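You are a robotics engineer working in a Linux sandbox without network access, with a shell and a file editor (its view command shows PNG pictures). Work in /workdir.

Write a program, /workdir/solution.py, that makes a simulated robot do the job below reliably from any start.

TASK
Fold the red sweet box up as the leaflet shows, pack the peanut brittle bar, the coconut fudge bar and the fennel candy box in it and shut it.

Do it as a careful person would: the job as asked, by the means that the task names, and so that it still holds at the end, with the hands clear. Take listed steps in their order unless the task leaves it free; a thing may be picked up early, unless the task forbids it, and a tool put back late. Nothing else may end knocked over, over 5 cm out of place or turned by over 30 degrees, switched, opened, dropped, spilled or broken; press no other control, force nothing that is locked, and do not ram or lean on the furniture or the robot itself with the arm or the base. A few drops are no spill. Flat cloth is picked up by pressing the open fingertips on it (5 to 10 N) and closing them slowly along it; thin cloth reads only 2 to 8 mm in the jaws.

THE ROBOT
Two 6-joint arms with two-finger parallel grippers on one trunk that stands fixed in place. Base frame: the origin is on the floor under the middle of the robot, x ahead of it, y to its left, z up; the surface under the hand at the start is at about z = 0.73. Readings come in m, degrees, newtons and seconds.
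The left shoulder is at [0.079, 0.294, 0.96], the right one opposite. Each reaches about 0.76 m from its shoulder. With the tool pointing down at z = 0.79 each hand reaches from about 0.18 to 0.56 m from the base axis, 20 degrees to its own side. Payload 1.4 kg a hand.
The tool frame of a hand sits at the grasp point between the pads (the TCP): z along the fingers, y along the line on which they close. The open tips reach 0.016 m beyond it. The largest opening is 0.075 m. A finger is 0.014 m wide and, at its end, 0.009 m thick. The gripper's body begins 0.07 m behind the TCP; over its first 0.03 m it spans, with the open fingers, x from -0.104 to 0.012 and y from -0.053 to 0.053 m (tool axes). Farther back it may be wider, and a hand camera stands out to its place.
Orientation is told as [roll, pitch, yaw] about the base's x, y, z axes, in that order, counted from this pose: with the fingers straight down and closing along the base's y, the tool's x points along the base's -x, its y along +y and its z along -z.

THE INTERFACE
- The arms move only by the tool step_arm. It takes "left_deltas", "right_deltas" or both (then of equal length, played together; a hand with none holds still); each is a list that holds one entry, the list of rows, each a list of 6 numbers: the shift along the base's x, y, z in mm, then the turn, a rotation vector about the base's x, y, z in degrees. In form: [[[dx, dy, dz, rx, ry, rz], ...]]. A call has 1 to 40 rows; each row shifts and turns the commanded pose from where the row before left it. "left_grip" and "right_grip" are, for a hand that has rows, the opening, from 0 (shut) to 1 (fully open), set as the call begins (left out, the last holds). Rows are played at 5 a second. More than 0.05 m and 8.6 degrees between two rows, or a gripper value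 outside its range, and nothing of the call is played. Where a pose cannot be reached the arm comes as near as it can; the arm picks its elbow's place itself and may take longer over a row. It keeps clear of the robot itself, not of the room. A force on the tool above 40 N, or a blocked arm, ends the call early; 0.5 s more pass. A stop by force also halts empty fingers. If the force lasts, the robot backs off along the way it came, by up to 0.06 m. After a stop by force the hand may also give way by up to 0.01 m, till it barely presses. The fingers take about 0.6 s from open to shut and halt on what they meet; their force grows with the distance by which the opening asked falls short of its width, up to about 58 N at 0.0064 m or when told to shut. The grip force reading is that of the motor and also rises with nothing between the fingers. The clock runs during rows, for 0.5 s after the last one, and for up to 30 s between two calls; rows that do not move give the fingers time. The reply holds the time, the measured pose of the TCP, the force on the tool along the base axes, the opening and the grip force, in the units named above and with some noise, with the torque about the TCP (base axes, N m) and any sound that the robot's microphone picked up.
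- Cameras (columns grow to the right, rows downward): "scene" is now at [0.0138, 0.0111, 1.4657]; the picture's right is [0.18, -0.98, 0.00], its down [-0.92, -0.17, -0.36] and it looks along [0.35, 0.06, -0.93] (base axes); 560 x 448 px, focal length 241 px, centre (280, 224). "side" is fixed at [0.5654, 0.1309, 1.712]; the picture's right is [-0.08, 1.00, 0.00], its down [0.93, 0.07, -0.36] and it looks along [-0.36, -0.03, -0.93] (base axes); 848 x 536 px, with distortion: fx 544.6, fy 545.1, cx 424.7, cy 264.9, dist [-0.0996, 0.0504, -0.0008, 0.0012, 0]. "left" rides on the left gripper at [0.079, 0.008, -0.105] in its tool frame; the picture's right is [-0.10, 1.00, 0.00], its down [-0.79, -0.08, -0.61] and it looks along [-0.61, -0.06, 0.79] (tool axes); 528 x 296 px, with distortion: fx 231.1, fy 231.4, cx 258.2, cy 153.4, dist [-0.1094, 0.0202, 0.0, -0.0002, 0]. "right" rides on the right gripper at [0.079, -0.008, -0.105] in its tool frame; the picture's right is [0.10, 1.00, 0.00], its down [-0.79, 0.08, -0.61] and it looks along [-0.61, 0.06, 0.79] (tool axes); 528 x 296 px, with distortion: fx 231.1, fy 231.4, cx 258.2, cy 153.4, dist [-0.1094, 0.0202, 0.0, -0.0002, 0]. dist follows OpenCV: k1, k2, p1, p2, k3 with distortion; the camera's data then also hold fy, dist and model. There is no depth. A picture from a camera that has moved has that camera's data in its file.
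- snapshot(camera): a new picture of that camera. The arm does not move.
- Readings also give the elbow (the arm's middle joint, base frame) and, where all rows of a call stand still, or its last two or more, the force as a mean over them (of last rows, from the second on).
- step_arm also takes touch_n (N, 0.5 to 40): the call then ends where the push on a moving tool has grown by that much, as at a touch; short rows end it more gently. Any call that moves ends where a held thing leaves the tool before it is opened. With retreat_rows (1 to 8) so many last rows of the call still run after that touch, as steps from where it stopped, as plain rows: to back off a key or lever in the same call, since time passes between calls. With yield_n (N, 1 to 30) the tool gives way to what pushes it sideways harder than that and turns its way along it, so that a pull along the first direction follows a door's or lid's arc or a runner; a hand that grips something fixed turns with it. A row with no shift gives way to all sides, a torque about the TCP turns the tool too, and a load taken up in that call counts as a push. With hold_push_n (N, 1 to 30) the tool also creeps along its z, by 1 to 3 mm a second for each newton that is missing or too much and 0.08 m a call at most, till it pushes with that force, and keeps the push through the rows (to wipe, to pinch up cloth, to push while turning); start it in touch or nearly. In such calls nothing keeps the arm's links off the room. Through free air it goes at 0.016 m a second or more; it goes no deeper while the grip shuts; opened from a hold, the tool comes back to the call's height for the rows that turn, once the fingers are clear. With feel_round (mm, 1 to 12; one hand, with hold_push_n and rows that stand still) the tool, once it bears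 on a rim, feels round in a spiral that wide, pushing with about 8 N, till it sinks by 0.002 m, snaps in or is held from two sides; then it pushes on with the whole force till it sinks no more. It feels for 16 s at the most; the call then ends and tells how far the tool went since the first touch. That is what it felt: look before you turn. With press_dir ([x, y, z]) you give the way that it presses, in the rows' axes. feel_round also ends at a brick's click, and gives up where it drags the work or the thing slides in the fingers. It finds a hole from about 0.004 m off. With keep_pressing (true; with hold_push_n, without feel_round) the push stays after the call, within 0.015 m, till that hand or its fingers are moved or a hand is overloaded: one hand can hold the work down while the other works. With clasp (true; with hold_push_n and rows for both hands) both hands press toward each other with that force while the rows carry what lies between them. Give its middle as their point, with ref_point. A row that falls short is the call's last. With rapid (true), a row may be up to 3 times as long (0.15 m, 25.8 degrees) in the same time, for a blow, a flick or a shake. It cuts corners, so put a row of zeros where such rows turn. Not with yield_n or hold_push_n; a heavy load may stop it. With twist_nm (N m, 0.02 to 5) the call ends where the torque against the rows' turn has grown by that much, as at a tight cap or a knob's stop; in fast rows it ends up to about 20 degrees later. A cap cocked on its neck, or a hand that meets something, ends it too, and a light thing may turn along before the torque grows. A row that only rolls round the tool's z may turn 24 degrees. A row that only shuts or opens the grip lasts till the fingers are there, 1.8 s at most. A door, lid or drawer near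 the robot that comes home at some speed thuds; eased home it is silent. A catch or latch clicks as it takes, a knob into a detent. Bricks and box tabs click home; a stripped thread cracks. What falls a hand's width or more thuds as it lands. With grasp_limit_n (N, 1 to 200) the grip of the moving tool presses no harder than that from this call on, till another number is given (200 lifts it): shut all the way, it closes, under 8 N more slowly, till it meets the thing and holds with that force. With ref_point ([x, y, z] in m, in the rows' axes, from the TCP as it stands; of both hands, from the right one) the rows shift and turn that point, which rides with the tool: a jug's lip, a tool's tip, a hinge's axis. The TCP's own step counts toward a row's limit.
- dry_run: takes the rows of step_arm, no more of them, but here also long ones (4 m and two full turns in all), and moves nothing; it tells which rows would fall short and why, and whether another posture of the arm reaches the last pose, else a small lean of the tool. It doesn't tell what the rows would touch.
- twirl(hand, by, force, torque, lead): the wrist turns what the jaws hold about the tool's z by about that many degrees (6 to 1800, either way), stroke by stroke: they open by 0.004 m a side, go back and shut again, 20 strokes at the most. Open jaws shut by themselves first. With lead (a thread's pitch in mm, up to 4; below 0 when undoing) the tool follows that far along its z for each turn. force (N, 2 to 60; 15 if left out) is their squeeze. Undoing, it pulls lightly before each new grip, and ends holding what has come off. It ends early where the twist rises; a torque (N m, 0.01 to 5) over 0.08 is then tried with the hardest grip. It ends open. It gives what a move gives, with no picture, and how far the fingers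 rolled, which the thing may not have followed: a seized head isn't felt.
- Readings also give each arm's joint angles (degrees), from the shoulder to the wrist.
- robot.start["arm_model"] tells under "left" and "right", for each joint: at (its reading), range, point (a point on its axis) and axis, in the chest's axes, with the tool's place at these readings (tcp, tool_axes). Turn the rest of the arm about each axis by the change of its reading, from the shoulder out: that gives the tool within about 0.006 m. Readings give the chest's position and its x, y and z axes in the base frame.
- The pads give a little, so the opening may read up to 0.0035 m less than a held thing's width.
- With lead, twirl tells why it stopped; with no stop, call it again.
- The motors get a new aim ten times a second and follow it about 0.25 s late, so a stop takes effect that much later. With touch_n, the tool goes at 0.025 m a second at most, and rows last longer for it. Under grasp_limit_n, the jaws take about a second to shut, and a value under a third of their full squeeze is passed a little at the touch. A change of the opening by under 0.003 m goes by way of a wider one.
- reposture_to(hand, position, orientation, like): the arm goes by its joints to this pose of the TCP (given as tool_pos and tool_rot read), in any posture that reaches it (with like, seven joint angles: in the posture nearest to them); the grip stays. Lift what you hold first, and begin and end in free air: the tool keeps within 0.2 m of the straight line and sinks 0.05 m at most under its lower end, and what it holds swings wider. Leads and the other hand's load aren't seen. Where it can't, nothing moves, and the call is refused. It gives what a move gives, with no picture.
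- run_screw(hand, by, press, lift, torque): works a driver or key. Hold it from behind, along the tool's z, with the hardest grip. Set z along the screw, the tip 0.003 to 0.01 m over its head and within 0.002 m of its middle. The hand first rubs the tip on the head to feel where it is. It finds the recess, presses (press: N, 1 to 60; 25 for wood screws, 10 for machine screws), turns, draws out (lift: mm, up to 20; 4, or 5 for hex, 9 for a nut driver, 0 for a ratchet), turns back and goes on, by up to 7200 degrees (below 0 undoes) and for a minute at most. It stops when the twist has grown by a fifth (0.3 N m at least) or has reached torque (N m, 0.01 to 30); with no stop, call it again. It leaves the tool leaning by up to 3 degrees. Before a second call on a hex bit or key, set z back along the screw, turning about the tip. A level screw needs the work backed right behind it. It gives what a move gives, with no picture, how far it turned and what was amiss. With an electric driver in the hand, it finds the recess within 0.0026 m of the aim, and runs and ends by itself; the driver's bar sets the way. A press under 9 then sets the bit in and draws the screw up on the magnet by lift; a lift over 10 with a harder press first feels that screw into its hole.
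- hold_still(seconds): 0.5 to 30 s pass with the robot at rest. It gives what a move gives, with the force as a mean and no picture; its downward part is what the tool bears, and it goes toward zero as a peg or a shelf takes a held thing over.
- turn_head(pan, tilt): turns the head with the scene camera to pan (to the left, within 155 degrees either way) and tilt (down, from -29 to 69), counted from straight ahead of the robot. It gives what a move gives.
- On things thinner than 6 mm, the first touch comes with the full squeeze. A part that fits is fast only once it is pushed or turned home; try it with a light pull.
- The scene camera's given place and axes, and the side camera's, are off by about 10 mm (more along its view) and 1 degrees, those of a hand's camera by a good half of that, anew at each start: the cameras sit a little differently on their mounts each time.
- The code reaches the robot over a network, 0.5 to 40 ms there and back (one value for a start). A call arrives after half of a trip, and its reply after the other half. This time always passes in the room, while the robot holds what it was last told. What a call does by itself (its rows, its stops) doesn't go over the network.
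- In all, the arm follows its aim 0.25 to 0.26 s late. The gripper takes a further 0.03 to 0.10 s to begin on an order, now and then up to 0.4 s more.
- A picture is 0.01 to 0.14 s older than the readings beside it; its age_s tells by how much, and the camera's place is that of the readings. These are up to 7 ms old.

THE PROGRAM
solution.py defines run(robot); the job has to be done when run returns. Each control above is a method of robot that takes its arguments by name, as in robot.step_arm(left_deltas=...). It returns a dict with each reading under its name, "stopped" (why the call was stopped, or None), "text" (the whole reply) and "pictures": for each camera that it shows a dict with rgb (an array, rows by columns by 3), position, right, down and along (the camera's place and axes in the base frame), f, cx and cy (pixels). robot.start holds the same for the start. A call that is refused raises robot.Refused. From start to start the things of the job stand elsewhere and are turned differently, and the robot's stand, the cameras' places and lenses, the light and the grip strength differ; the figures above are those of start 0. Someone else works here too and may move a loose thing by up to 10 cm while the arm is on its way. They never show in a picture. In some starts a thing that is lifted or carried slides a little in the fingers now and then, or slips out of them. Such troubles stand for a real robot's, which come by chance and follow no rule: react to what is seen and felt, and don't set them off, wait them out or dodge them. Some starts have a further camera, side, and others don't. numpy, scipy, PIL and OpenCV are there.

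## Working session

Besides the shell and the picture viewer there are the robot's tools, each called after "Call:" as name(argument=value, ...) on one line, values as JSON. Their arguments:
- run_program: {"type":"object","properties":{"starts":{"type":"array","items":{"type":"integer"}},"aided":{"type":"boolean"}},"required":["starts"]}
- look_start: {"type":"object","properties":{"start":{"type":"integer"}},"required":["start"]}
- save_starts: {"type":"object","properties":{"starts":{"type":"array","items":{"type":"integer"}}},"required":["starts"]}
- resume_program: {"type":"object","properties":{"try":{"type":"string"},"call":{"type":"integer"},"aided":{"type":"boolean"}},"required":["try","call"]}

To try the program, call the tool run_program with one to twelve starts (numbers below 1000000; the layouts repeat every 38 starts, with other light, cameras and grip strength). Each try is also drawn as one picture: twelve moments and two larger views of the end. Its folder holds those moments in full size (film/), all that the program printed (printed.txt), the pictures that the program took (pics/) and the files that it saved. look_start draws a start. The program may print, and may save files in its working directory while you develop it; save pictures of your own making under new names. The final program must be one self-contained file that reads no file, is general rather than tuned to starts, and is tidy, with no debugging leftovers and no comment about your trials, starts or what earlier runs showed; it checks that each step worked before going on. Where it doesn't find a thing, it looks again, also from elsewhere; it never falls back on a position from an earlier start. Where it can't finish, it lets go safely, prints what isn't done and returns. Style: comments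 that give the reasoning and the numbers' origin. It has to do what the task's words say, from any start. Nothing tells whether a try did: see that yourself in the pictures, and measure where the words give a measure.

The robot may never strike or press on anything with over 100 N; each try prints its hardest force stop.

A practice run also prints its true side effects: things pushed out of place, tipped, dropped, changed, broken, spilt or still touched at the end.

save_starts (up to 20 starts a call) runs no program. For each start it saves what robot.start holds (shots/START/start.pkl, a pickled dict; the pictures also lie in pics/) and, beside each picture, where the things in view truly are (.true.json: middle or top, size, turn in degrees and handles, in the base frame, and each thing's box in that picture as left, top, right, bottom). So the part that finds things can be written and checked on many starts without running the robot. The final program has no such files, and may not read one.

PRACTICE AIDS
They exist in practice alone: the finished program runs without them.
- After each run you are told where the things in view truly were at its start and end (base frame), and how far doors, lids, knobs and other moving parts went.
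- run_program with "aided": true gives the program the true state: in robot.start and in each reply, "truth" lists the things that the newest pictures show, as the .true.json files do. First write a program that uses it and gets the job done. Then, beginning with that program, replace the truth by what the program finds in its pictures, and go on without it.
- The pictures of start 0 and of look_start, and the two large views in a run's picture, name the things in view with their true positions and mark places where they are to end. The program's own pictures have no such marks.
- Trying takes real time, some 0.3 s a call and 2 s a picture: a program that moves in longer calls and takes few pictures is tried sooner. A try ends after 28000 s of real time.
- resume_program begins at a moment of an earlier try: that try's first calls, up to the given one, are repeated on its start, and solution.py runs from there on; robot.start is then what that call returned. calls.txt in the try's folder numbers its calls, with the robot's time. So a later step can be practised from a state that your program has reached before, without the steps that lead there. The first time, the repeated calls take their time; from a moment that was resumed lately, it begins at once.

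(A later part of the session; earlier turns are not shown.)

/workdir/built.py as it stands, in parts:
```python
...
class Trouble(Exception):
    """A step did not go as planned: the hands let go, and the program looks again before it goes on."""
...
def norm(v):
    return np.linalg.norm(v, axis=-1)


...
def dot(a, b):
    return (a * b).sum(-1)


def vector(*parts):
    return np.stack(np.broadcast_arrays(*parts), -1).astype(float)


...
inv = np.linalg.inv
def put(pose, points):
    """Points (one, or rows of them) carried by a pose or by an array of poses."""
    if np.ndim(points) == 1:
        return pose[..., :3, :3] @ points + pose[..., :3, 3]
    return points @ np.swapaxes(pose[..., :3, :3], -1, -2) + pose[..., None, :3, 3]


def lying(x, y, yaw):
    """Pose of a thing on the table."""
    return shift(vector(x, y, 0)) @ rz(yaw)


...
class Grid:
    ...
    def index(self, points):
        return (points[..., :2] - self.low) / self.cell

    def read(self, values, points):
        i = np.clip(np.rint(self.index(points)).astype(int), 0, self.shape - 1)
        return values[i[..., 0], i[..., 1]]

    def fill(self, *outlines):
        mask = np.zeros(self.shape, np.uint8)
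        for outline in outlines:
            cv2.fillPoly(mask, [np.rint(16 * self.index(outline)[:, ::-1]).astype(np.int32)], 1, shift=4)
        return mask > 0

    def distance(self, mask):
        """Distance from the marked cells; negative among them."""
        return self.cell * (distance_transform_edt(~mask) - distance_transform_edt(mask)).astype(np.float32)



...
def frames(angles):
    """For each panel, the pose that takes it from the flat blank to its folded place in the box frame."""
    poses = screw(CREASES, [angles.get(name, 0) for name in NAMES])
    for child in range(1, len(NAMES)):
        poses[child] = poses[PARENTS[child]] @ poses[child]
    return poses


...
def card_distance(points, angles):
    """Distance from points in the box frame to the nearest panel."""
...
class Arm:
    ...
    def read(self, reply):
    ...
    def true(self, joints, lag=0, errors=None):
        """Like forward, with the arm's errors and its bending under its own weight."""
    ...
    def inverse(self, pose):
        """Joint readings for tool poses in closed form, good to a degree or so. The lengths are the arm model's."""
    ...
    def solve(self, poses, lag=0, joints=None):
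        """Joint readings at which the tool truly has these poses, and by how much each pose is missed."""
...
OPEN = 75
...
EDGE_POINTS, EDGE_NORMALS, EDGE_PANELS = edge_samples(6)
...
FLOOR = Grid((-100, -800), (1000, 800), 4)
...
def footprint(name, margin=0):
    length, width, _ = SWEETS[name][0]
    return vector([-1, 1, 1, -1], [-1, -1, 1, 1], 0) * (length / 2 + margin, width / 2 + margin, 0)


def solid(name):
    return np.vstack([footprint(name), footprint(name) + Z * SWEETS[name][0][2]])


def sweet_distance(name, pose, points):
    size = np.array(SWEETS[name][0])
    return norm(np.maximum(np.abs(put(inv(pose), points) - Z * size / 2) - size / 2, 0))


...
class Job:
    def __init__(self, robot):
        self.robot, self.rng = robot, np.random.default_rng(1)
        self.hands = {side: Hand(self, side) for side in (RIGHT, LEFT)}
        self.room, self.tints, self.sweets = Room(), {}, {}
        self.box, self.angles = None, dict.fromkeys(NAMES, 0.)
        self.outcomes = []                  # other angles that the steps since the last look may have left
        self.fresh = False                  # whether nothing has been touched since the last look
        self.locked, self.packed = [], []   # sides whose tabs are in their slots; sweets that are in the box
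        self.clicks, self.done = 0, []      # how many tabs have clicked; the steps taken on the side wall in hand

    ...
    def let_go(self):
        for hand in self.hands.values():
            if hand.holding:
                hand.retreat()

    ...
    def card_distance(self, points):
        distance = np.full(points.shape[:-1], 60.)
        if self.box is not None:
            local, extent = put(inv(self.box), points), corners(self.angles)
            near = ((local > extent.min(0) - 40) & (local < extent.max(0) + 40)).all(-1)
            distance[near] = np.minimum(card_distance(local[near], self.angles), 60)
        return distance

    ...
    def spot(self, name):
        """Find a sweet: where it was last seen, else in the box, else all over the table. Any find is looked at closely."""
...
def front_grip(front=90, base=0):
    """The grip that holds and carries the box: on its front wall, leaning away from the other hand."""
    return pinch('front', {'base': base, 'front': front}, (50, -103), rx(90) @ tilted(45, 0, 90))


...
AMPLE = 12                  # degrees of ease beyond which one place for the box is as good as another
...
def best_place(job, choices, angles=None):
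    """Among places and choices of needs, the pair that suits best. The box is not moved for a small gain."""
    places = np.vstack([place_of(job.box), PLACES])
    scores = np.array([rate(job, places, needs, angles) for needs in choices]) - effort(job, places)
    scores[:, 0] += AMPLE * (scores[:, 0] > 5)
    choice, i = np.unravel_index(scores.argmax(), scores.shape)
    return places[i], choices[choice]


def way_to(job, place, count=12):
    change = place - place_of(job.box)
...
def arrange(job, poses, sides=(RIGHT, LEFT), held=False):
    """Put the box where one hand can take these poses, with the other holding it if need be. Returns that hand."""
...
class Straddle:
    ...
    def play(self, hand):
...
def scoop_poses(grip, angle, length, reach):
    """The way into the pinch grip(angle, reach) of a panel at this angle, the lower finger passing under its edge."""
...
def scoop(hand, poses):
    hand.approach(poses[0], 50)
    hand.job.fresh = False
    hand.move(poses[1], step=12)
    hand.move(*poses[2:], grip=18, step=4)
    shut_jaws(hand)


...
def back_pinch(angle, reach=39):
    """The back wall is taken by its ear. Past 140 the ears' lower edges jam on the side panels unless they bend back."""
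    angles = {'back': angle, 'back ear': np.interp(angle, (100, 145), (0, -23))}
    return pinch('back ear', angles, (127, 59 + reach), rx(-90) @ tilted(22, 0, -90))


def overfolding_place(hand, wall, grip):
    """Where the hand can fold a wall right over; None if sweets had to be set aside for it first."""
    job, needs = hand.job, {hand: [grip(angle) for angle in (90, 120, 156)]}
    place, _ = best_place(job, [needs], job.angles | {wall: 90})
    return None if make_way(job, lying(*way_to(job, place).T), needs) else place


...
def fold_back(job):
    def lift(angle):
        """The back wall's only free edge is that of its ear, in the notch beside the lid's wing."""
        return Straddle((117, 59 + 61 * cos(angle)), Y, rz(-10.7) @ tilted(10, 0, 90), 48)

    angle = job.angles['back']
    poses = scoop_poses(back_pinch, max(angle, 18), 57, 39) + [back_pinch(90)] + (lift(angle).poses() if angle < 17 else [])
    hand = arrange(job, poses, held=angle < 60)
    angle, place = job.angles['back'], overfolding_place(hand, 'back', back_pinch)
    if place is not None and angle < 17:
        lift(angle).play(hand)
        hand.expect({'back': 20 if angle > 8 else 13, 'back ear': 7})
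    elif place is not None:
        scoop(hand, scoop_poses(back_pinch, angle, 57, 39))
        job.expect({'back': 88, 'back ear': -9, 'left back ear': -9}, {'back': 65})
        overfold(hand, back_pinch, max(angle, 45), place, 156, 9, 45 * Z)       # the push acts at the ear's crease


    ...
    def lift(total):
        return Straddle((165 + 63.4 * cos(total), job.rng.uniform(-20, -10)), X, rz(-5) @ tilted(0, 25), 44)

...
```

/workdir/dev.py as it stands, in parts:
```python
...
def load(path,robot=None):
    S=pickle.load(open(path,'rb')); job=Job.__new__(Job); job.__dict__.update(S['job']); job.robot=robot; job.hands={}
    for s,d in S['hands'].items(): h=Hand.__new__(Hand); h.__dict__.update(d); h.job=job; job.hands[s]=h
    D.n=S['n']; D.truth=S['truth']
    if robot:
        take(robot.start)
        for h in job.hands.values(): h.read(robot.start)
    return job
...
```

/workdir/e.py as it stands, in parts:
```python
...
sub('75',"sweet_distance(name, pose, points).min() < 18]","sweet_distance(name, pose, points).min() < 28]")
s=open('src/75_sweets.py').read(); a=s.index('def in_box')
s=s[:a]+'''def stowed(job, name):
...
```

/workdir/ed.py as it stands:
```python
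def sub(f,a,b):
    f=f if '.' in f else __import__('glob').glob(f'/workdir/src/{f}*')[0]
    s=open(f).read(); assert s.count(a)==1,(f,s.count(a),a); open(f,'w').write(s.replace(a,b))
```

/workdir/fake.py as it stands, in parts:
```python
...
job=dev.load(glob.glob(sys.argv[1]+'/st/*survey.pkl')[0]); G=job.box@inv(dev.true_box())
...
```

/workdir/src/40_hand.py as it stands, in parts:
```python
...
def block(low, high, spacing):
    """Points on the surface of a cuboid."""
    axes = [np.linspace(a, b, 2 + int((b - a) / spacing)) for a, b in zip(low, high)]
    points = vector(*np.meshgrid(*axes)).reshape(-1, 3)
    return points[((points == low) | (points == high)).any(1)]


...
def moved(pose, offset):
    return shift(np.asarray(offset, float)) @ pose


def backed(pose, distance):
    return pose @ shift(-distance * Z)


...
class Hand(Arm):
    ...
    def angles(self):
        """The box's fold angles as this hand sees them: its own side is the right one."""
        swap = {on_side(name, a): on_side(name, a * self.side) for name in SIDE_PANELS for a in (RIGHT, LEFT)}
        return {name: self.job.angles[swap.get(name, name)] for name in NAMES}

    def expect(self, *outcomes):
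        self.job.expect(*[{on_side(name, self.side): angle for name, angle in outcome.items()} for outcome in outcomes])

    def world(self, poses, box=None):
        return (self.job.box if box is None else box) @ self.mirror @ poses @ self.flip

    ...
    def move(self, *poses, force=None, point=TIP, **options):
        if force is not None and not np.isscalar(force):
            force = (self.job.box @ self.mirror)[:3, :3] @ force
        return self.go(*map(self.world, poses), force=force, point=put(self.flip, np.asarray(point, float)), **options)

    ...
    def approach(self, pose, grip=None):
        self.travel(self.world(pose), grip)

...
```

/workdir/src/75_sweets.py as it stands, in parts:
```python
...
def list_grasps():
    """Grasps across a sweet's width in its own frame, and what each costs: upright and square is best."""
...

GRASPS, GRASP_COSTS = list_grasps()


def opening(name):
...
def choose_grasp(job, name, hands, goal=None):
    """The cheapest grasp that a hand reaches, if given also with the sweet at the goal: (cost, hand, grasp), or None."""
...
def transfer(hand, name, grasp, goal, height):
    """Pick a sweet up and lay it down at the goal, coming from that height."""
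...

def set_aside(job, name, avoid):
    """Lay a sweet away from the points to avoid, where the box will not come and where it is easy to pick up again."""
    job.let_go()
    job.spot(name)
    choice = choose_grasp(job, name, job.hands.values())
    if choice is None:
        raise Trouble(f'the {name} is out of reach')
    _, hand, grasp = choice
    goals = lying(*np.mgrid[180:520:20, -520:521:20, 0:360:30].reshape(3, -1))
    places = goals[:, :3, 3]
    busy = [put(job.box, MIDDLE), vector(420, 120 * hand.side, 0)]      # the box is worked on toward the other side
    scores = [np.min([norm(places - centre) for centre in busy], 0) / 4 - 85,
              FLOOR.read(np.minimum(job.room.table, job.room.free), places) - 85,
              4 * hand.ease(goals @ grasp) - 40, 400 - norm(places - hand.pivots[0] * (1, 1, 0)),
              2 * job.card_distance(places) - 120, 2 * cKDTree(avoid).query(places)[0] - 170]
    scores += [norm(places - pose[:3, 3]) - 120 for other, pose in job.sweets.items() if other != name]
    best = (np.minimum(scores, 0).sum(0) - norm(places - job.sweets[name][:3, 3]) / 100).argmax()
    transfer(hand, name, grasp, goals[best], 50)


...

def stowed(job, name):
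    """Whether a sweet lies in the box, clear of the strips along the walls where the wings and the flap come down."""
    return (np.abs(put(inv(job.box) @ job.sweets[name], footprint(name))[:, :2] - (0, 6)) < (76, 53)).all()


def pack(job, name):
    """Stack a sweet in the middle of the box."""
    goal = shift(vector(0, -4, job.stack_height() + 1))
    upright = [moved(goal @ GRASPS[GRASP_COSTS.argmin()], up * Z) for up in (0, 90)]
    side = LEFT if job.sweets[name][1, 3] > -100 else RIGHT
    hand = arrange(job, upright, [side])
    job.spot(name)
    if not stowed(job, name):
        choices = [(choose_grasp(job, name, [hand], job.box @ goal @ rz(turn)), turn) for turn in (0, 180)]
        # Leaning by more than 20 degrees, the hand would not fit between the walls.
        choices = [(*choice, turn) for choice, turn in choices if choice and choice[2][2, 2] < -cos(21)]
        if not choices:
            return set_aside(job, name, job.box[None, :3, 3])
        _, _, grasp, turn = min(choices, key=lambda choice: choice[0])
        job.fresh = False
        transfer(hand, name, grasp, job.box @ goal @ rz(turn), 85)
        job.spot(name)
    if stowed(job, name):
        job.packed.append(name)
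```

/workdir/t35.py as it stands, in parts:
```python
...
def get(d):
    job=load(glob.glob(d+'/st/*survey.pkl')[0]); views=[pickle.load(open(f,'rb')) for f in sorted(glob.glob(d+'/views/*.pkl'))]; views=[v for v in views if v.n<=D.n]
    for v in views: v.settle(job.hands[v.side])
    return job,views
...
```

```bash
cd /workdir && cat fake.py lg.py ed.py build.py t47.py; ls runs | tail -8
```

```text
"""Kinematic smoke test: python3 fake.py survey_dir [x y dir]"""
import sys; sys.path.insert(0,'/workdir')
import built as B, pickle, glob, time, collections
from built import *
import dev
from dev import hook,D
D.verbose=False; dev.log=lambda *a:None; B.print=print; dev.save=lambda *a:None
np.set_printoptions(precision=0,suppress=True,linewidth=200)
job=dev.load(glob.glob(sys.argv[1]+'/st/*survey.pkl')[0]); G=job.box@inv(dev.true_box())
job.outcomes=[]; job.clicks=0; job.done=[]; job.fresh=True; job.locked=[]; job.packed=[]
for n in SWEETS:
    if job.sweets[n] is None: job.sweets[n]=G@dev.true_sweet(n)
if len(sys.argv)>4: x,y,d=map(float,sys.argv[2:5]); job.box=lying(x,y,d-90)
v=pickle.load(open(sorted(glob.glob(sys.argv[1]+'/views/*.pkl'))[0],'rb'))
for h in job.hands.values(): h.blind=v.border|shadow(h.mount,*hand_parts(OPEN)[:3])
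import t35
_,views=t35.get(sys.argv[1]); job.room.survey(views,job.tints,[put(G@dev.true_box(),o) for o in OUTLINES]+[put(p,footprint(n)) for n,p in job.sweets.items()])
if '088' in sys.argv[1]:
    job.room.free=np.maximum(job.room.free,FLOOR.distance(~FLOOR.fill(vector([150,620,620,150],[-300,-300,480,480],0))) if 0 else -FLOOR.distance(FLOOR.fill(vector([0,560,560,0],[-300,-300,480,480],0)))); job.room.table=np.maximum(job.room.table,-FLOOR.distance(FLOOR.fill(vector([170,560,560,170],[-300,-300,480,480],0))))
class S: t=0; pics=0; worst=collections.defaultdict(lambda:np.full(6,99.))
def who():
    f=sys._getframe(2); names=[]
    while f: names.append(f.f_code.co_name); f=f.f_back
    return [n for n in names if n not in ('move','go','_','<lambda>','call','approach','bend','<module>','persist')]
def call(job,control,**k):
    if control=='hold_still': S.t+=k['seconds']
    if control=='step_arm':
        for h in job.hands.values():
            if h.name+'_deltas' in k:
                S.t+=.5+.2*len(k[h.name+'_deltas'][0]); h.joints=h.planned; h.reported=h.forward(h.joints)[0]; w=who()
                if h.name+'_grip' in k:
                    h.width=75*k[h.name+'_grip']
                    if h.width==0: h.width={'play':66,'shut_jaws':2.3,'hold':2.3,'transfer':42,'press_tabs':9}.get(w[0],0)
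                c=h.clearances(h.joints[None],h.width)[0][0]; key=w[0]+' '+h.name[0]; S.worst[key]=(c[3]<-5 and print('        tight',key,put(h.aim,TIP),place_of(job.box)) or 0)+np.minimum(S.worst[key],np.r_[c,h.margin(h.joints)])
    if who()[0]=='press_tabs': job.clicks=2*len(job.locked)+2
    return {'stopped':None,'text':'','heard':'click'}
Job.call=call
def snap(h): S.pics+=1; return None
Hand.snap=snap
class F: pass
def track(job,views): f=F(); f.box=job.box; f.angles=job.angles; f.sound=True; f.doubt=np.zeros(23); return f
Job.track=track
Job.spot=lambda job,name: job.look_at(job.sweets[name][:3,3],job.free_hands())
B.find_sweet=lambda *a:[]
@hook(Job,'expect')
def _(old,job,a,*b):
    if a.get('back')==13: a['back']=20
    if 92 in a.values(): a['back']=72
    old(job,a,*b)
def traced(name):
    f=getattr(B,name)
    def g(*a,**k):
        r=f(*a,**k)
        if name=='best_place': print('      place',r[0]+(0,0,90),[h.name for h in r[1]],rate(job,r[0][None],r[1],*a[2:]).round(1))
        if name=='shove': print('      shoved to',place_of(job.box)+(0,0,90))
        if name=='transfer': print('      moved',a[1],place_of(a[3]))
        return r
    setattr(B,name,g)
for n in ('best_place','shove','transfer'): traced(n)
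import traceback
@hook(Job,'recover')
def _(old,job):
    print('   at',[f'{f.name}:{f.lineno}' for f in traceback.extract_tb(sys.exc_info()[2])][1:]); S.t+=0; S.bad=getattr(S,'bad',0)+1
    if S.bad>1: sys.exit()
    old(job)
for what,*rest in stages(job):
    t=time.process_time(); ok=persist(job,*rest); print(what,ok,'sim',round(S.t),'pics',S.pics,'cpu',round(time.process_time()-t,1))
    if not ok: break
if '-w' in sys.argv:
    for k,v in S.worst.items(): print(k,v)
"""lg.py run start [from [to]] : filtered log"""
import sys,re
run,start=sys.argv[1:3]; a=[int(x) for x in sys.argv[3:] if x.isdigit()]
for l in open(f'runs/{int(run):03d}_start{start}/log.txt'):
    m=re.match(r'(\d+) ',l); n=int(m.group(1)) if m else None
    l=re.sub(r'\[ +','[',re.sub(r' +',' ',l)).replace('. ',' ').replace('.]',']').replace('-0 ','0 ').replace('-0]','0]').replace(' F[0 0 0]','').replace(' t0','').replace(' | box',' |')
    if a:
        if n is not None and a[0]<=n<=(a[1] if len(a)>1 else 1e9): print(l[:200],end='' if len(l)<=200 else '\n')
    elif re.search('TROUBLE|LOOK|STAGE|NOTE|PLACE|DRY|Error',l): print(l[:200],end='' if len(l)<=200 else '\n')
def sub(f,a,b):
    f=f if '.' in f else __import__('glob').glob(f'/workdir/src/{f}*')[0]
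    s=open(f).read(); assert s.count(a)==1,(f,s.count(a),a); open(f,'w').write(s.replace(a,b))
import glob,sys
def text(): return '\n\n'.join(open(f).read().rstrip('\n')+'\n' for f in sorted(glob.glob('/workdir/src/*.py')))
if __name__=='__main__':
    open('/workdir/built.py','w').write(text())
    if 'final' in sys.argv: open('/workdir/solution.py','w').write(text())
from t35 import *
np.set_printoptions(precision=0,suppress=True)
job,views=get('runs/091_start3'); job.room.survey(views,job.tints,[put(job.box,o) for o in OUTLINES]+[put(p,footprint(n)) for n,p in job.sweets.items()])
job.angles['front']=90; R,L=job.hands[1],job.hands[-1]
lift=Straddle((117,120),Y,rz(-10.7)@tilted(10,0,90),48).poses(); sc=scoop_poses(back_pinch,18,57,39)+[back_pinch(90)]
for name,P in (('lift',lift),('scoop',sc),('both',lift+sc),('over',[back_pinch(a) for a in (90,120,156)])):
    needs={R:P,L:[front_grip()]} if name!='over' else {R:P}
    e=rate(job,PLACES,needs,job.angles|({'back':90} if name=='over' else {})); i=np.argsort(-e)[:400]; print(name,e.max().round(1),(e>8).sum(),(e>11).sum(),PLACES[e>e.max()-1.5].min(0)+(0,0,90),PLACES[e>e.max()-1.5].max(0)+(0,0,90))
    b=lying(*PLACES[i[0]]); print(' at',PLACES[i[0]]+(0,0,90))
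    for p in P: w=R.world(p,b); print('   ',R.inverse(w),R.margin(R.inverse(w)).round(),R.elbow_room(w).round())
print(R.low,R.high)
089_start3
089_start5
090_start3
091_start14
091_start3
091_start5
091_start6
091_start9
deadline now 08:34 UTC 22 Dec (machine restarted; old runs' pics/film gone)
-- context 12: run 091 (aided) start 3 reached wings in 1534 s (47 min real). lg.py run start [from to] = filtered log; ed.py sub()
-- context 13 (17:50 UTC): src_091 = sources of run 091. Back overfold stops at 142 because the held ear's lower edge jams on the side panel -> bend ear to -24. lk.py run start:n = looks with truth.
```

```bash
cd /workdir && cat t35.py | head -40; ls shots | wc -l; python3 - <<'E'
import json,glob,numpy as np
for s in range(38):
    T={}
    for f in glob.glob(f'shots/{s}/**/*.true.json',recursive=True):
        d=json.load(open(f)); d=d if isinstance(d,list) else d.get('things',d)
        for t in d: T[t['name']]=t
    def p(n):
        t=T.get(n); 
        return '   -   ' if not t else f"({t['centre'][0]*1000:4.0f},{t['centre'][1]*1000:4.0f},{np.degrees(t['yaw']) if abs(t['yaw'])<0 else t['yaw']:4.0f})"
    print(s,*[p(n) for n in ('red sweet box','peanut brittle bar','coconut fudge bar','fennel candy box')],[ (n[:8],round(t['centre'][0]*1000),round(t['centre'][1]*1000)) for n,t in T.items() if 'leaflet' in n][:1])
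E
```

```text
from dev import *
import built
np.set_printoptions(precision=2)
def get(d):
    job=load(glob.glob(d+'/st/*survey.pkl')[0]); views=[pickle.load(open(f,'rb')) for f in sorted(glob.glob(d+'/views/*.pkl'))]; views=[v for v in views if v.n<=D.n]
    for v in views: v.settle(job.hands[v.side])
    return job,views
def picture(job,views):
    im=np.stack([on_floor(views,[v.rgb[...,k].astype(float) for v in views]) for k in range(3)],-1)*1.6
    e=lambda m:m&~grown(m,-1)
    im[e(job.room.free>0)]=(0,255,255); im[e(job.room.table>0)]=(255,255,0); im[job.room.posts<0]=(0,0,255)
    for n,p in job.sweets.items():
        if p is not None: im[e(FLOOR.fill(put(p,footprint(n,6))))]=(255,0,255)
    return np.clip(im,0,255).astype(np.uint8)[::-1,::-1]
if __name__=='__main__':
    job,views=get(sys.argv[1]); print(job.tints)
    for v in views:
        f=Fit([v],job.box,{},(40,40,25,5,5,8),slack=(0,0)); print(v.n,v.side,v.joints.round(),f.expected,f.matched,difference(f.box,job.box))
    G=job.box@inv(true_box())
    for n in SWEETS:
        (L,W,H),c=SWEETS[n]; T=G@true_sweet(n)
        for v in views:
            P=put(T,vector(*np.mgrid[-.6:.61:.05,-.66:.67:.11],0).reshape(-1,3)*(L,W,0)+Z*H); S=vector(*np.mgrid[-.6:.61:.05,-.66:.67:.11],0).reshape(-1,3)
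            if v.sees(P).all():
                C=look_up(colours(v)-job.tints[v.side],project(v.camera,P)); lab=(np.abs(S[:,0]+.145)<.27)&(np.abs(S[:,1])<.35); ins=np.abs(S).max(1)<.5
                print(n[:6],v.n,np.percentile(C[lab],[25,50,75],axis=0).T.ravel(),np.percentile(C[ins&~lab],[25,50,75],axis=0).T.ravel(),round(norm(v.camera[:3,3]-T[:3,3])))
    cv2.imwrite('v/a.png',cv2.resize(picture(job,views),None,fx=3,fy=3)[...,::-1])
38
0 ( 247,-122,-100) ( 206, 163, -84) ( 420, 113, -56) ( 379, 225, -71) [('leaflet', 583, 267)]
1 ( 456, -69, -76) ( 261, 199,-105) ( 339, 389,-101) ( 439, 285,-140) []
2 ( 505, -52, 159) ( 349, 366, -34) ( 272, 193,-114) ( 436, 214, -57) []
3 ( 414, -85, -94) ( 222, 152,  72) ( 377, 342, -89) ( 375, 215,-135) []
4 ( 403,-138, -89) ( 308, 374, -29) ( 289, 129,-121) ( 478, 231, 145) [('leaflet', 653, 242)]
5 ( 512,-105, 142) ( 492, 216,  -2) ( 337, 238,-100) ( 318, 126,  65) []
6 ( 402,-125, -92) ( 309, 160,-101) ( 414, 204,-159) ( 538, 208, 126) []
7 ( 343,-135, -91) ( 203, 191,-147) ( 346, 244, 168) ( 417, 146, 170) []
8 ( 321,-199, -71) ( 262, 305,-120) ( 265, 110, -81) ( 393,  89, -32) [('leaflet', 632, 225)]
9 ( 312, -24,-103) ( 349, 370,-179) ( 375, 249, 128) ( 477, 155, 179) []
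10 ( 431,-156,-144) ( 542, 280,  39) ( 462, 151, 154) ( 372,  57,  -1) []
11 ( 453, -64,-142) ( 550, 183, -80) ( 390, 297,  84) ( 354, 189, 141) []
12 ( 436,  49,-121) ( 407, 450,  22) ( 398, 278,   0) ( 527, 331, 124) []
13 ( 435,-162,-104) ( 354, 420,  77) ( 488, 166,  13) ( 345, 150,  67) []
14 ( 410,-115, -84) ( 358, 211, 171) ( 449, 366, 180) ( 485, 216, 179) []
15 ( 394,-178,-111) ( 336, 118, -60) ( 312, 346,-136) ( 424, 242, 156) []
16 ( 456, 156, -46) ( 291, 381,-171) ( 228, 497, 135) ( 454, 404, -91) [('leaflet', 451, 634)]
17 ( 245,-218,-114) ( 264, 109, 169) ( 261, 292, -45) ( 369, 167,-100) [('leaflet', 594, 259)]
18 ( 356,-171,-120) ( 268, 302,-105) ( 267, 169,  51) ( 382, 156,  67) [('leaflet', 570, 258)]
19 ( 317, -93,-103) ( 324, 267,  98) ( 315, 374,  20) ( 460, 127, 134) [('leaflet', 631, 262)]
20 ( 444,-146, -87) ( 378, 353, 159) ( 240, 274,  48) ( 280,  82,  91) [('leaflet', 639, 305)]
21 ( 300,-134,-103) ( 227, 296, -37) ( 391, 133, 146) ( 354, 319, 103) []
22 ( 444, 160, -60) ( 255, 281, 128) ( 234, 476, 177) ( 427, 433, -23) [('leaflet', 475, 637)]
23 ( 423, -38, 140) ( 302, 228,  75) ( 418, 206,-140) ( 541, 126, 113) []
24 ( 355,-199, -99) ( 247, 108, 180) ( 408, 137,-114) ( 300, 302,-102) []
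25 ( 342,-135, -98) ( 292, 246,  41) ( 424, 168, -54) ( 529, 174, 152) [('leaflet', 689, 255)]
26 ( 446,-172,-117) ( 496, 246,  90) ( 623,  54,-163) ( 385,  83,  30) []
27 ( 411,-138,-109) ( 473, 325, -18) ( 377, 281, -87) ( 525, 228,-170) []
28 ( 311,-212, 145) ( 482,  38,  17) ( 561, 132, 156) ( 566, -27, 131) []
29 ( 422,-118, -94) ( 376, 279, -89) ( 517, 198, -96) ( 589,  71, 132) []
30 ( 321,-125,-105) ( 390, 217, 142) ( 514, 274,-136) ( 498, 118, 114) []
31 ( 321,-170,-142) ( 554,-147, 176) ( 441,  83,  27) ( 644,  14, -79) []
32 ( 330,-122,-118) ( 329, 147,  38) ( 455, 272,-111) ( 442, 161,  31) []
33 ( 365,-169, -90) ( 238, 175, 135) ( 355, 248, 115) ( 454, 126, -75) []
34 ( 357,-248,-130) ( 554, 152,  41) ( 472,   6, 157) ( 643,  44, 167) []
35 ( 249,-147, -88) ( 268, 307, 127) ( 386, 229,  60) ( 346,  90,-142) []
36 ( 453,-186,-111) ( 400, 227,   3) ( 508, 149,-158) ( 574, 288,  82) []
37 ( 399, -80, -84) ( 466, 299,-151) ( 385, 192,   8) ( 536, 144, 111) []
```

```bash
cd /workdir && python3 - <<'E'
from ed import sub
s=open('src/75_sweets.py').read()
a=s.index('def set_aside'); b=s.index('def stowed')
s=s[:a]+'''def set_aside(job, name):
    """Lay a sweet where it is easy to pick up again, away from where the box and the hands have been or will be."""
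    job.let_go()
    job.spot(name)
    choice = choose_grasp(job, name, job.hands.values())
    if choice is None:
        raise Trouble(f'the {name} is out of reach')
    _, hand, grasp = choice
    goals = lying(*np.mgrid[140:540:20, -560:561:20, 0:360:30].reshape(3, -1))
    outlines = put(goals, block(*footprint(name)[::2], 30))
    ease = np.minimum(hand.ease(goals @ grasp), np.max([hand.ease(goals @ upright) for upright in UPRIGHT], 0))
    gaps = [FLOOR.read(np.minimum(job.room.table, job.room.free), outlines) + 15, job.card_distance(outlines)]
    gaps += [sweet_distance(other, pose, outlines) for other, pose in job.sweets.items() if other != name]
    gap = np.min(gaps, (0, 2))
    # The box is worked on in front of either shoulder, and its panels reach about 300 mm from its middle.
    busy = [job.box[:3, 3], vector(400, 110 * hand.side, 0), vector(400, -110 * hand.side, 0)]
    scores = (np.minimum(FLOOR.read(FLOOR.distance(job.swept), outlines).min(-1), 70) + np.minimum(gap, 60) / 2
              + np.minimum(cKDTree(busy).query(goals[:, :3, 3])[0], 360) / 4 + 3 * np.minimum(ease, AMPLE)
              - norm(goals[:, :3, 3] - job.sweets[name][:3, 3]) / 50)
    allowed = np.flatnonzero((gap > 30) & (ease > 5))
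    if not len(allowed):
        raise Trouble(f'there is no room for the {name}')
    transfer(hand, name, grasp, goals[allowed[scores[allowed].argmax()]], 50)
    job.fresh = False


def make_way(job, boxes, needs, spots=np.zeros((0, 3))):
    """Set aside the sweets that the box would meet on its way, or the hands at its end. Tells whether there were any."""
    poses = frames(job.angles)[EDGE_PANELS]
    card = put(boxes, dot(poses[:, :3, :3], EDGE_POINTS[:, None]) + poses[:, :3, 3]).reshape(-1, 3)
    hands = [hand.points(hand.world(np.array(poses), boxes[-1]), OPEN).reshape(-1, 3) for hand, poses in needs.items()]
    points = np.vstack([card, spots, *hands])
    job.swept |= FLOOR.fill(cv2.convexHull(points[points[:, 2] < 40, :2].astype(np.float32))[:, 0])
    # A sweet that has been moved twice is left where it is: it comes to no harm by being pushed along.
    in_the_way = [name for name, pose in job.sweets.items() if name not in job.packed and job.moves.count(name) < 2
                  and sweet_distance(name, pose, points).min() < 20]
    for name in in_the_way:
        job.moves.append(name)
        set_aside(job, name)
    return bool(in_the_way)


'''+s[b:]
open('src/75_sweets.py','w').write(s)
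sub('75',"GRASPS, GRASP_COSTS = list_grasps()\n","GRASPS, GRASP_COSTS = list_grasps()\nUPRIGHT = GRASPS[GRASP_COSTS == 0]\n")
sub('75',"moved(goal @ GRASPS[GRASP_COSTS.argmin()], up * Z)","moved(goal @ UPRIGHT[0], up * Z)")
sub('75',"set_aside(job, name, job.box[None, :3, 3])","set_aside(job, name)")
sub('60',"        self.clicks, self.done","        self.swept, self.moves = FLOOR.fill(), []       # where sweets have been in the way, and which\n        self.clicks, self.done")
sub('70',"""    scores[:, 0] += AMPLE * (scores[:, 0] > 5)
""","""    scores[:, 0] += AMPLE * (scores[:, 0] > 5)
    for name, pose in job.sweets.items():                   # nor does it go for little where a sweet has to make way
        if name not in job.packed:
            points = put(inv(lying(*places.T)) @ pose, solid(name)[4:])
            scores -= 2 * (1 + job.moves.count(name)) * (card_distance(points, angles or job.angles).min(-1) < 25)
""")
sub('80',"""    poses = scoop_poses(back_pinch, max(angle, 18), 57, 39) + [back_pinch(90)] + (lift(angle).poses() if angle < 17 else [])
    hand = arrange(job, poses, held=angle < 60)
    angle, place = job.angles['back'], overfolding_place(hand, 'back', back_pinch)
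    if place is not None and angle < 17:
        lift(angle).play(hand)
        hand.expect({'back': 20 if angle > 8 else 13, 'back ear': 7})
    elif place is not None:
        scoop(hand, scoop_poses(back_pinch, angle, 57, 39))
""","""    if angle < 17:
        hand = arrange(job, lift(angle).poses(), held=True)
        lift(job.angles['back']).play(hand)
        return hand.expect({'back': 20 if angle > 8 else 13, 'back ear': 7})
    hand = arrange(job, scoop_poses(back_pinch, angle, 57, 39) + [back_pinch(90)], held=angle < 60)
    angle, place = job.angles['back'], overfolding_place(hand, 'back', back_pinch)
    if angle > 15 and place is not None:
        scoop(hand, scoop_poses(back_pinch, angle, 57, 39))
""")
sub('fake.py',"job.outcomes=[];","job.outcomes=[]; job.swept=FLOOR.fill(); job.moves=[];")
E
python3 build.py; export OMP_NUM_THREADS=1; (python3 fake.py runs/089_start16 > a.txt 2>&1 &  python3 fake.py runs/091_start3 > b.txt 2>&1; wait); cat a.txt; echo; cat b.txt
```

```text
      moved peanut brittle bar [340. 520. 120.]
      moved fennel candy box [ 280.  400. -150.]
      place [480. 100.  66.] ['left'] [11.4]
raise the front wall True sim 129 pics 9 cpu 10.9
      place [465. 100.  36.] ['left', 'right'] [12.]
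trouble: the right arm cannot reach
   at ['fold_back:1917', 'arrange:1525', 'hold:1493', 'approach:663', 'travel:612']
      place [464.89  99.99  36.  ] ['left', 'right'] [12.]
trouble: the right arm cannot reach
   at ['fold_back:1917', 'arrange:1525', 'hold:1493', 'approach:663', 'travel:612']

      shoved to [ 385.4  -139.    -29.72]
      shoved to [ 434.18 -160.29  -40.3 ]
      place [ 405. -140.  -54.] ['right'] [12.]
raise the front wall True sim 105 pics 6 cpu 10.8
      place [ 390. -140.  -42.] ['right', 'left'] [12.]
        tight travel r [ 299.55 -140.22  105.81] [ 404.91 -140.   -144.  ]
      place [285. -80. -18.] ['right', 'left'] [12.]
      place [ 330. -120.    6.] ['right'] [12.]
raise the back wall True sim 225 pics 13 cpu 10.3
      place [ 329.92 -119.95    6.  ] ['right', 'left'] [11.]
fold in the back ears True sim 264 pics 16 cpu 3.2
      place [ 329.92 -119.95    6.  ] ['right', 'left'] [9.5]
        tight fold_ear r [ 227.69 -240.03   17.5 ] [ 329.92 -119.95  -84.  ]
fold in the front ears True sim 287 pics 18 cpu 2.8
      place [ 360. -120.    6.] ['left', 'right'] [12.]
fold in the back ears True sim 353 pics 22 cpu 4.3
      place [ 360. -120.    0.] ['left', 'right'] [12.]
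fold in the front ears True sim 390 pics 25 cpu 3.5
      place [ 359.88 -119.97    0.01] ['left', 'right'] [7.]
      moved fennel candy box [ 300.  460. -150.]
      place [ 359.88 -119.97    0.01] ['left', 'right'] [6.6]
      place [ 359.88 -119.97    0.01] ['left', 'right'] [12.]
      place [ 360. -120.   -6.] ['left', 'right'] [12.]
lock the side walls True sim 598 pics 38 cpu 14.0
      place [405. -60.  -6.] ['right', 'left'] [12.]
      place [404.89 -59.98  -5.99] ['right', 'left'] [12.]
      place [404.89 -59.98  -5.99] ['right', 'left'] [12.]
lock the side walls True sim 742 pics 46 cpu 9.5
      place [390. -40.  -6.] ['left'] [12.]
      moved peanut brittle bar [385.91 -39.59 -96.01]
pack the peanut brittle bar True sim 792 pics 51 cpu 3.5
      place [389.89 -40.01  -6.01] ['left'] [11.9]
      moved coconut fudge bar [385.91 -39.59 -96.01]
pack the coconut fudge bar True sim 833 pics 55 cpu 3.2
      place [389.89 -40.01  -6.01] ['left'] [7.2]
      moved fennel candy box [385.91 -39.59  83.99]
pack the fennel candy box True sim 865 pics 59 cpu 2.6
      place [389.89 -40.01  -6.01] ['right', 'left'] [12.]
fold in the lid's wings True sim 905 pics 62 cpu 2.3
      place [389.89 -40.01  -6.01] ['left', 'right'] [8.]
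fold in the lid's wings True sim 955 pics 65 cpu 2.5
      place [389.89 -40.01  -6.01] ['right'] [11.5]
fold the tuck flap True sim 989 pics 67 cpu 2.9
      place [389.89 -40.01  -6.01] ['right'] [12.]
shut the lid True sim 1023 pics 69 cpu 2.8
```

```bash
cd /workdir && cat > t48.py <<'E'
from t35 import *
np.set_printoptions(precision=0,suppress=True)
job,views=get('runs/089_start16'); job.box=lying(465,100,36-90); R=job.hands[1]
p=front_grip(88,0)
for q in (p,backed(p,30),moved(backed(p,50),25*Z)):
    w=R.world(q); print(w[:3,3],R.inverse(w),R.ease(w),R.solve(w))
print(R.low,R.high,R.pivots[0])
E
python3 t48.py
```

```text
Traceback (most recent call last):
  File "/workdir/t48.py", line 6, in <module>
    w=R.world(q); print(w[:3,3],R.inverse(w),R.ease(w),R.solve(w))
                                             ~~~~~~^^^
  File "/workdir/built.py", line 594, in ease
    return np.minimum(self.margin(self.inverse(poses)), self.elbow_room(poses) / 2)
                                                        ~~~~~~~~~~~~~~~^^^^^^^
  File "/workdir/built.py", line 590, in elbow_room
    return (np.min([beam, shoulder, mast, self.job.room.clearance(centres)], 0) - radii).min(-1)
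                                          ~~~~~~~~~~~~~~~~~~~~~~~^^^^^^^^^
  File "/workdir/built.py", line 1084, in clearance
    np.hypot(FLOOR.read(self.posts, points), np.maximum(height - 150, 0)))
                        ^^^^^^^^^^
AttributeError: 'Room' object has no attribute 'posts'
```

```bash
cd /workdir && sed -i 's/^job,views=get(\(.*\)); job.box/job,views=get(\1); job.room=Room(); job.box/' t48.py && python3 t48.py
```

```text
[452.  15.  57.] [  29.   65.   52.   66.   44. -101.] -40.87298386289865 (array([  29.,   65.,   52.,   66.,   44., -101.]), np.float64(0.043157572302452006))
[464.  -3.  78.] [  26.   66.   47.   73.   44. -105.] -44.350739180445686 (array([  26.,   66.,   46.,   74.,   44., -105.]), np.float64(0.040191314125822455))
[472. -15. 117.] [  25.   66.   37.   84.   45. -107.] -41.293479899897534 (array([  25.,   66.,   36.,   85.,   44., -107.]), np.float64(0.04096702772548547))
[-148.  -88.    2.  -88.    2. -118.] [173. 118. 175.  88. 178. 118.] [  60. -300.  189.]
```

```bash
cd /workdir && sed -n 1489,1494p built.py && cat >> t48.py <<'E'
for f in (88,90):
  for b in (0,):
    w=R.world(moved(backed(front_grip(f,b),50),25*Z)); print(R.solve(w))
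for d in (36,42,48,66):
  job.box=lying(464.89,99.99,d-90); w=R.world(moved(backed(front_grip(88,0),50),25*Z)); print(R.inverse(w),R.solve(w))
E
python3 t48.py; grep -n "def arrange" -A14 built.py
```

```text
    job.look()
    hand.clear_way()
    start = job.angles['front'], job.angles['base']
    pose = front_grip(*start)
    hand.approach(moved(backed(pose, 50), 25 * Z), 34)
    job.fresh, hand.holding = False, True
[452.  15.  57.] [  29.   65.   52.   66.   44. -101.] -40.87298386289865 (array([  29.,   65.,   52.,   66.,   44., -101.]), np.float64(0.043157572302452006))
[464.  -3.  78.] [  26.   66.   47.   73.   44. -105.] -44.350739180445686 (array([  26.,   66.,   46.,   74.,   44., -105.]), np.float64(0.040191314125822455))
[472. -15. 117.] [  25.   66.   37.   84.   45. -107.] -41.293479899897534 (array([  25.,   66.,   36.,   85.,   44., -107.]), np.float64(0.04096702772548547))
[-148.  -88.    2.  -88.    2. -118.] [173. 118. 175.  88. 178. 118.] [  60. -300.  189.]
(array([  25.,   66.,   36.,   85.,   44., -107.]), np.float64(0.04096702772548547))
(array([  25.,   76.,   17.,   87.,   45., -107.]), np.float64(45.5296144664024))
[  25.   66.   37.   84.   45. -107.] (array([  25.,   66.,   36.,   85.,   44., -107.]), np.float64(0.04089602131375617))
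[  24.   78.  -12.  101.   46. -115.] (array([  24.,   78.,    3.,   87.,   46., -115.]), np.float64(146.21958927246013))
[  24.   79.  -54.  106.   48. -123.] (array([  24.,   79.,    3.,   87.,   46., -117.]), np.float64(206.7733981123596))
[  26.   81. -181.  115.   55. -142.] (array([  23.,   81.,    3.,   87.,   46., -117.]), np.float64(193.99590032914253))
1517:def arrange(job, poses, sides=(RIGHT, LEFT), held=False):
1518-    """Put the box where one hand can take these poses, with the other holding it if need be. Returns that hand."""
1519-    hands = [job.hands[side] for side in sides]
1520-    place, needs = best_place(job, [{hand: poses} | ({hand.other: [front_grip()]} if held else {}) for hand in hands])
1521-    hand = next(iter(needs))
1522-    make_way(job, lying(*way_to(job, place).T), needs)
1523-    bring(job, place)
1524-    if held:
1525-        hold(hand.other)
1526-        hand.other.move(force=8)
1527-    else:
1528-        job.let_go()
1529-    job.look()
1530-    hand.clear_way()
1531-    return hand
```

```bash
cd /workdir && python3 - <<'E'
from ed import sub
sub('70',"""PLACES = vector(""","""def over(pose):
    return moved(backed(pose, 45), 10 * Z)


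HOLDING = [front_grip(), over(front_grip())]


def holding_ease(hand, boxes):
    return np.min([hand.ease(hand.world(pose, boxes)) for pose in HOLDING], 0)


PLACES = vector(""")
sub('70',"""np.max([hand.ease(hand.world(front_grip(), boxes[left]))
                                                    for hand in job.hands.values()], 0))""","np.max([holding_ease(hand, boxes[left]) for hand in job.hands.values()], 0))")
sub('70',"hand.approach(moved(backed(pose, 50), 25 * Z), 34)","hand.approach(over(pose), 34)")
sub('70',"hand.move(backed(pose, 30), pose, step=15)\n    shut_jaws","hand.move(backed(pose, 30), pose, step=12)\n    shut_jaws")
sub('70',"{hand: hand.ease(hand.world(front_grip(), lying(*way.T))) for","{hand: holding_ease(hand, lying(*way.T)) for")
sub('70',"{hand.other: [front_grip()]}","{hand.other: HOLDING}")
E
python3 build.py; export OMP_NUM_THREADS=1; (python3 fake.py runs/089_start16 > a.txt 2>&1 &  python3 fake.py runs/091_start5 > b.txt 2>&1; wait); cat a.txt; echo; cat b.txt; ls runs | grep -E '08[89]|091'
```

```text
      moved peanut brittle bar [340. 520. 120.]
      moved fennel candy box [ 280.  400. -150.]
      place [480. 100.  66.] ['left'] [11.4]
raise the front wall True sim 129 pics 9 cpu 11.4
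      place [480. 100.  30.] ['left', 'right'] [12.]
      place [360. 180.  42.] ['left', 'right'] [10.8]
      moved peanut brittle bar [320. 560. 150.]
      moved fennel candy box [420. 460. 120.]
      place [435. 160.  12.] ['left'] [12.]
raise the back wall True sim 330 pics 21 cpu 12.8
      place [360. 220.  12.] ['right', 'left'] [7.2]
trouble: the right arm cannot reach
   at ['fold_ear:1958', 'move:551', '<lambda>:43', '_:64', 'go:529', 'rows:398']
fold in the back ears True sim 390 pics 25 cpu 4.2
      place [359.88 219.99  12.01] ['right', 'left'] [7.2]
fold in the front ears True sim 432 pics 28 cpu 3.3
      place [420. 160.  24.] ['left', 'right'] [12.]
fold in the back ears True sim 492 pics 32 cpu 4.5
      place [419.89 159.96  23.99] ['left', 'right'] [12.]
fold in the front ears True sim 515 pics 34 cpu 3.7
      place [450. 160.  18.] ['left', 'right'] [12.]
      place [449.89 160.03  18.  ] ['left', 'right'] [12.]
      place [450. 140.  30.] ['left', 'right'] [12.]
      place [465. 140.  24.] ['left', 'right'] [12.]
lock the side walls True sim 670 pics 45 cpu 13.5
      place [405. 180.  24.] ['right', 'left'] [12.]
      place [404.89 179.97  24.01] ['right', 'left'] [12.]
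      place [404.89 179.97  24.01] ['right', 'left'] [8.5]
lock the side walls True sim 817 pics 53 cpu 12.4
      place [404.89 179.97  24.01] ['left'] [12.]
      moved peanut brittle bar [401.23 178.34 -65.99]
pack the peanut brittle bar True sim 871 pics 57 cpu 4.6
      place [404.89 179.97  24.01] ['left'] [12.]
      moved coconut fudge bar [401.23 178.34 114.01]
pack the coconut fudge bar True sim 899 pics 61 cpu 3.1
      place [404.89 179.97  24.01] ['left'] [12.]
      moved fennel candy box [401.23 178.34 -65.99]
pack the fennel candy box True sim 938 pics 65 cpu 3.9
      place [405. 200.   6.] ['right', 'left'] [12.]
fold in the lid's wings True sim 1007 pics 69 cpu 3.9
      place [420. 200.  30.] ['left', 'right'] [12.]
fold in the lid's wings True sim 1065 pics 73 cpu 3.1
      place [419.89 199.95  29.99] ['left'] [7.5]
fold the tuck flap True sim 1097 pics 75 cpu 3.0
      place [419.89 199.95  29.99] ['left'] [12.]
shut the lid True sim 1130 pics 77 cpu 2.7

      shoved to [ 470.46 -142.19  258.29]
      shoved to [ 406.43 -130.59  -82.16]
      shoved to [ 451.88 -141.42  -54.55]
      place [ 450. -140.  -66.] ['right'] [12.]
raise the front wall True sim 126 pics 7 cpu 14.2
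      place [ 435. -140.  -36.] ['right', 'left'] [12.]
      place [ 375. -100.  -30.] ['right', 'left'] [-1.5]
      place [ 435. -100.  -18.] ['right'] [12.]
trouble: the right arm cannot reach
   at ['fold_back:1933', 'scoop:1859', 'approach:663', 'travel:612']
      place [390. 140.  36.] ['left', 'right'] [9.2]
      moved peanut brittle bar [520. 440. 120.]
      moved coconut fudge bar [400. 480. 180.]
      moved fennel candy box [520. 320. 150.]
      place [390. 140.   0.] ['left'] [12.]
      moved fennel candy box [460. 380. 120.]
      place [389.9  140.04  36.01] ['left', 'right'] [9.2]
      moved coconut fudge bar [400. 480. 180.]
      place [375. 140.   0.] ['left'] [12.]
raise the back wall True sim 412 pics 30 cpu 27.9
      place [374.92 139.94  -0.01] ['right', 'left'] [12.]
fold in the back ears True sim 455 pics 33 cpu 3.6
      place [374.92 139.94  -0.01] ['right', 'left'] [12.]
fold in the front ears True sim 490 pics 35 cpu 3.3
      place [374.92 139.94  -0.01] ['left', 'right'] [12.]
fold in the back ears True sim 538 pics 38 cpu 4.4
      place [374.92 139.94  -0.01] ['left', 'right'] [12.]
fold in the front ears True sim 561 pics 40 cpu 3.2
      place [374.92 139.94  -0.01] ['left', 'right'] [12.]
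      place [374.92 139.94  -0.01] ['left', 'right'] [12.]
      place [390. 120.  24.] ['left', 'right'] [12.]
      place [420. 120.  12.] ['left', 'right'] [12.]
lock the side walls True sim 719 pics 50 cpu 13.3
      place [419.89 120.01  12.01] ['right', 'left'] [12.]
      place [419.89 120.01  12.01] ['right', 'left'] [12.]
      place [419.89 120.01  12.01] ['right', 'left'] [12.]
lock the side walls True sim 849 pics 57 cpu 9.9
      place [419.89 120.01  12.01] ['left'] [12.]
      moved peanut brittle bar [415.98 119.18 -77.99]
pack the peanut brittle bar True sim 897 pics 61 cpu 4.4
      place [419.89 120.01  12.01] ['left'] [12.]
      moved coconut fudge bar [415.98 119.18 102.01]
pack the coconut fudge bar True sim 928 pics 65 cpu 4.4
      place [419.89 120.01  12.01] ['left'] [12.]
      moved fennel candy box [415.98 119.18 -77.99]
pack the fennel candy box True sim 966 pics 69 cpu 3.4
      place [420. 120.   0.] ['right', 'left'] [12.]
fold in the lid's wings True sim 1032 pics 73 cpu 3.1
      place [435. 120.  18.] ['left', 'right'] [12.]
fold in the lid's wings True sim 1092 pics 77 cpu 3.0
      place [434.88 119.97  17.99] ['left'] [10.8]
fold the tuck flap True sim 1127 pics 79 cpu 2.9
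      place [434.88 119.97  17.99] ['left'] [12.]
shut the lid True sim 1160 pics 81 cpu 2.8
088_start3
089_start16
089_start28
089_start3
089_start5
091_start14
091_start3
091_start5
091_start6
091_start9
```

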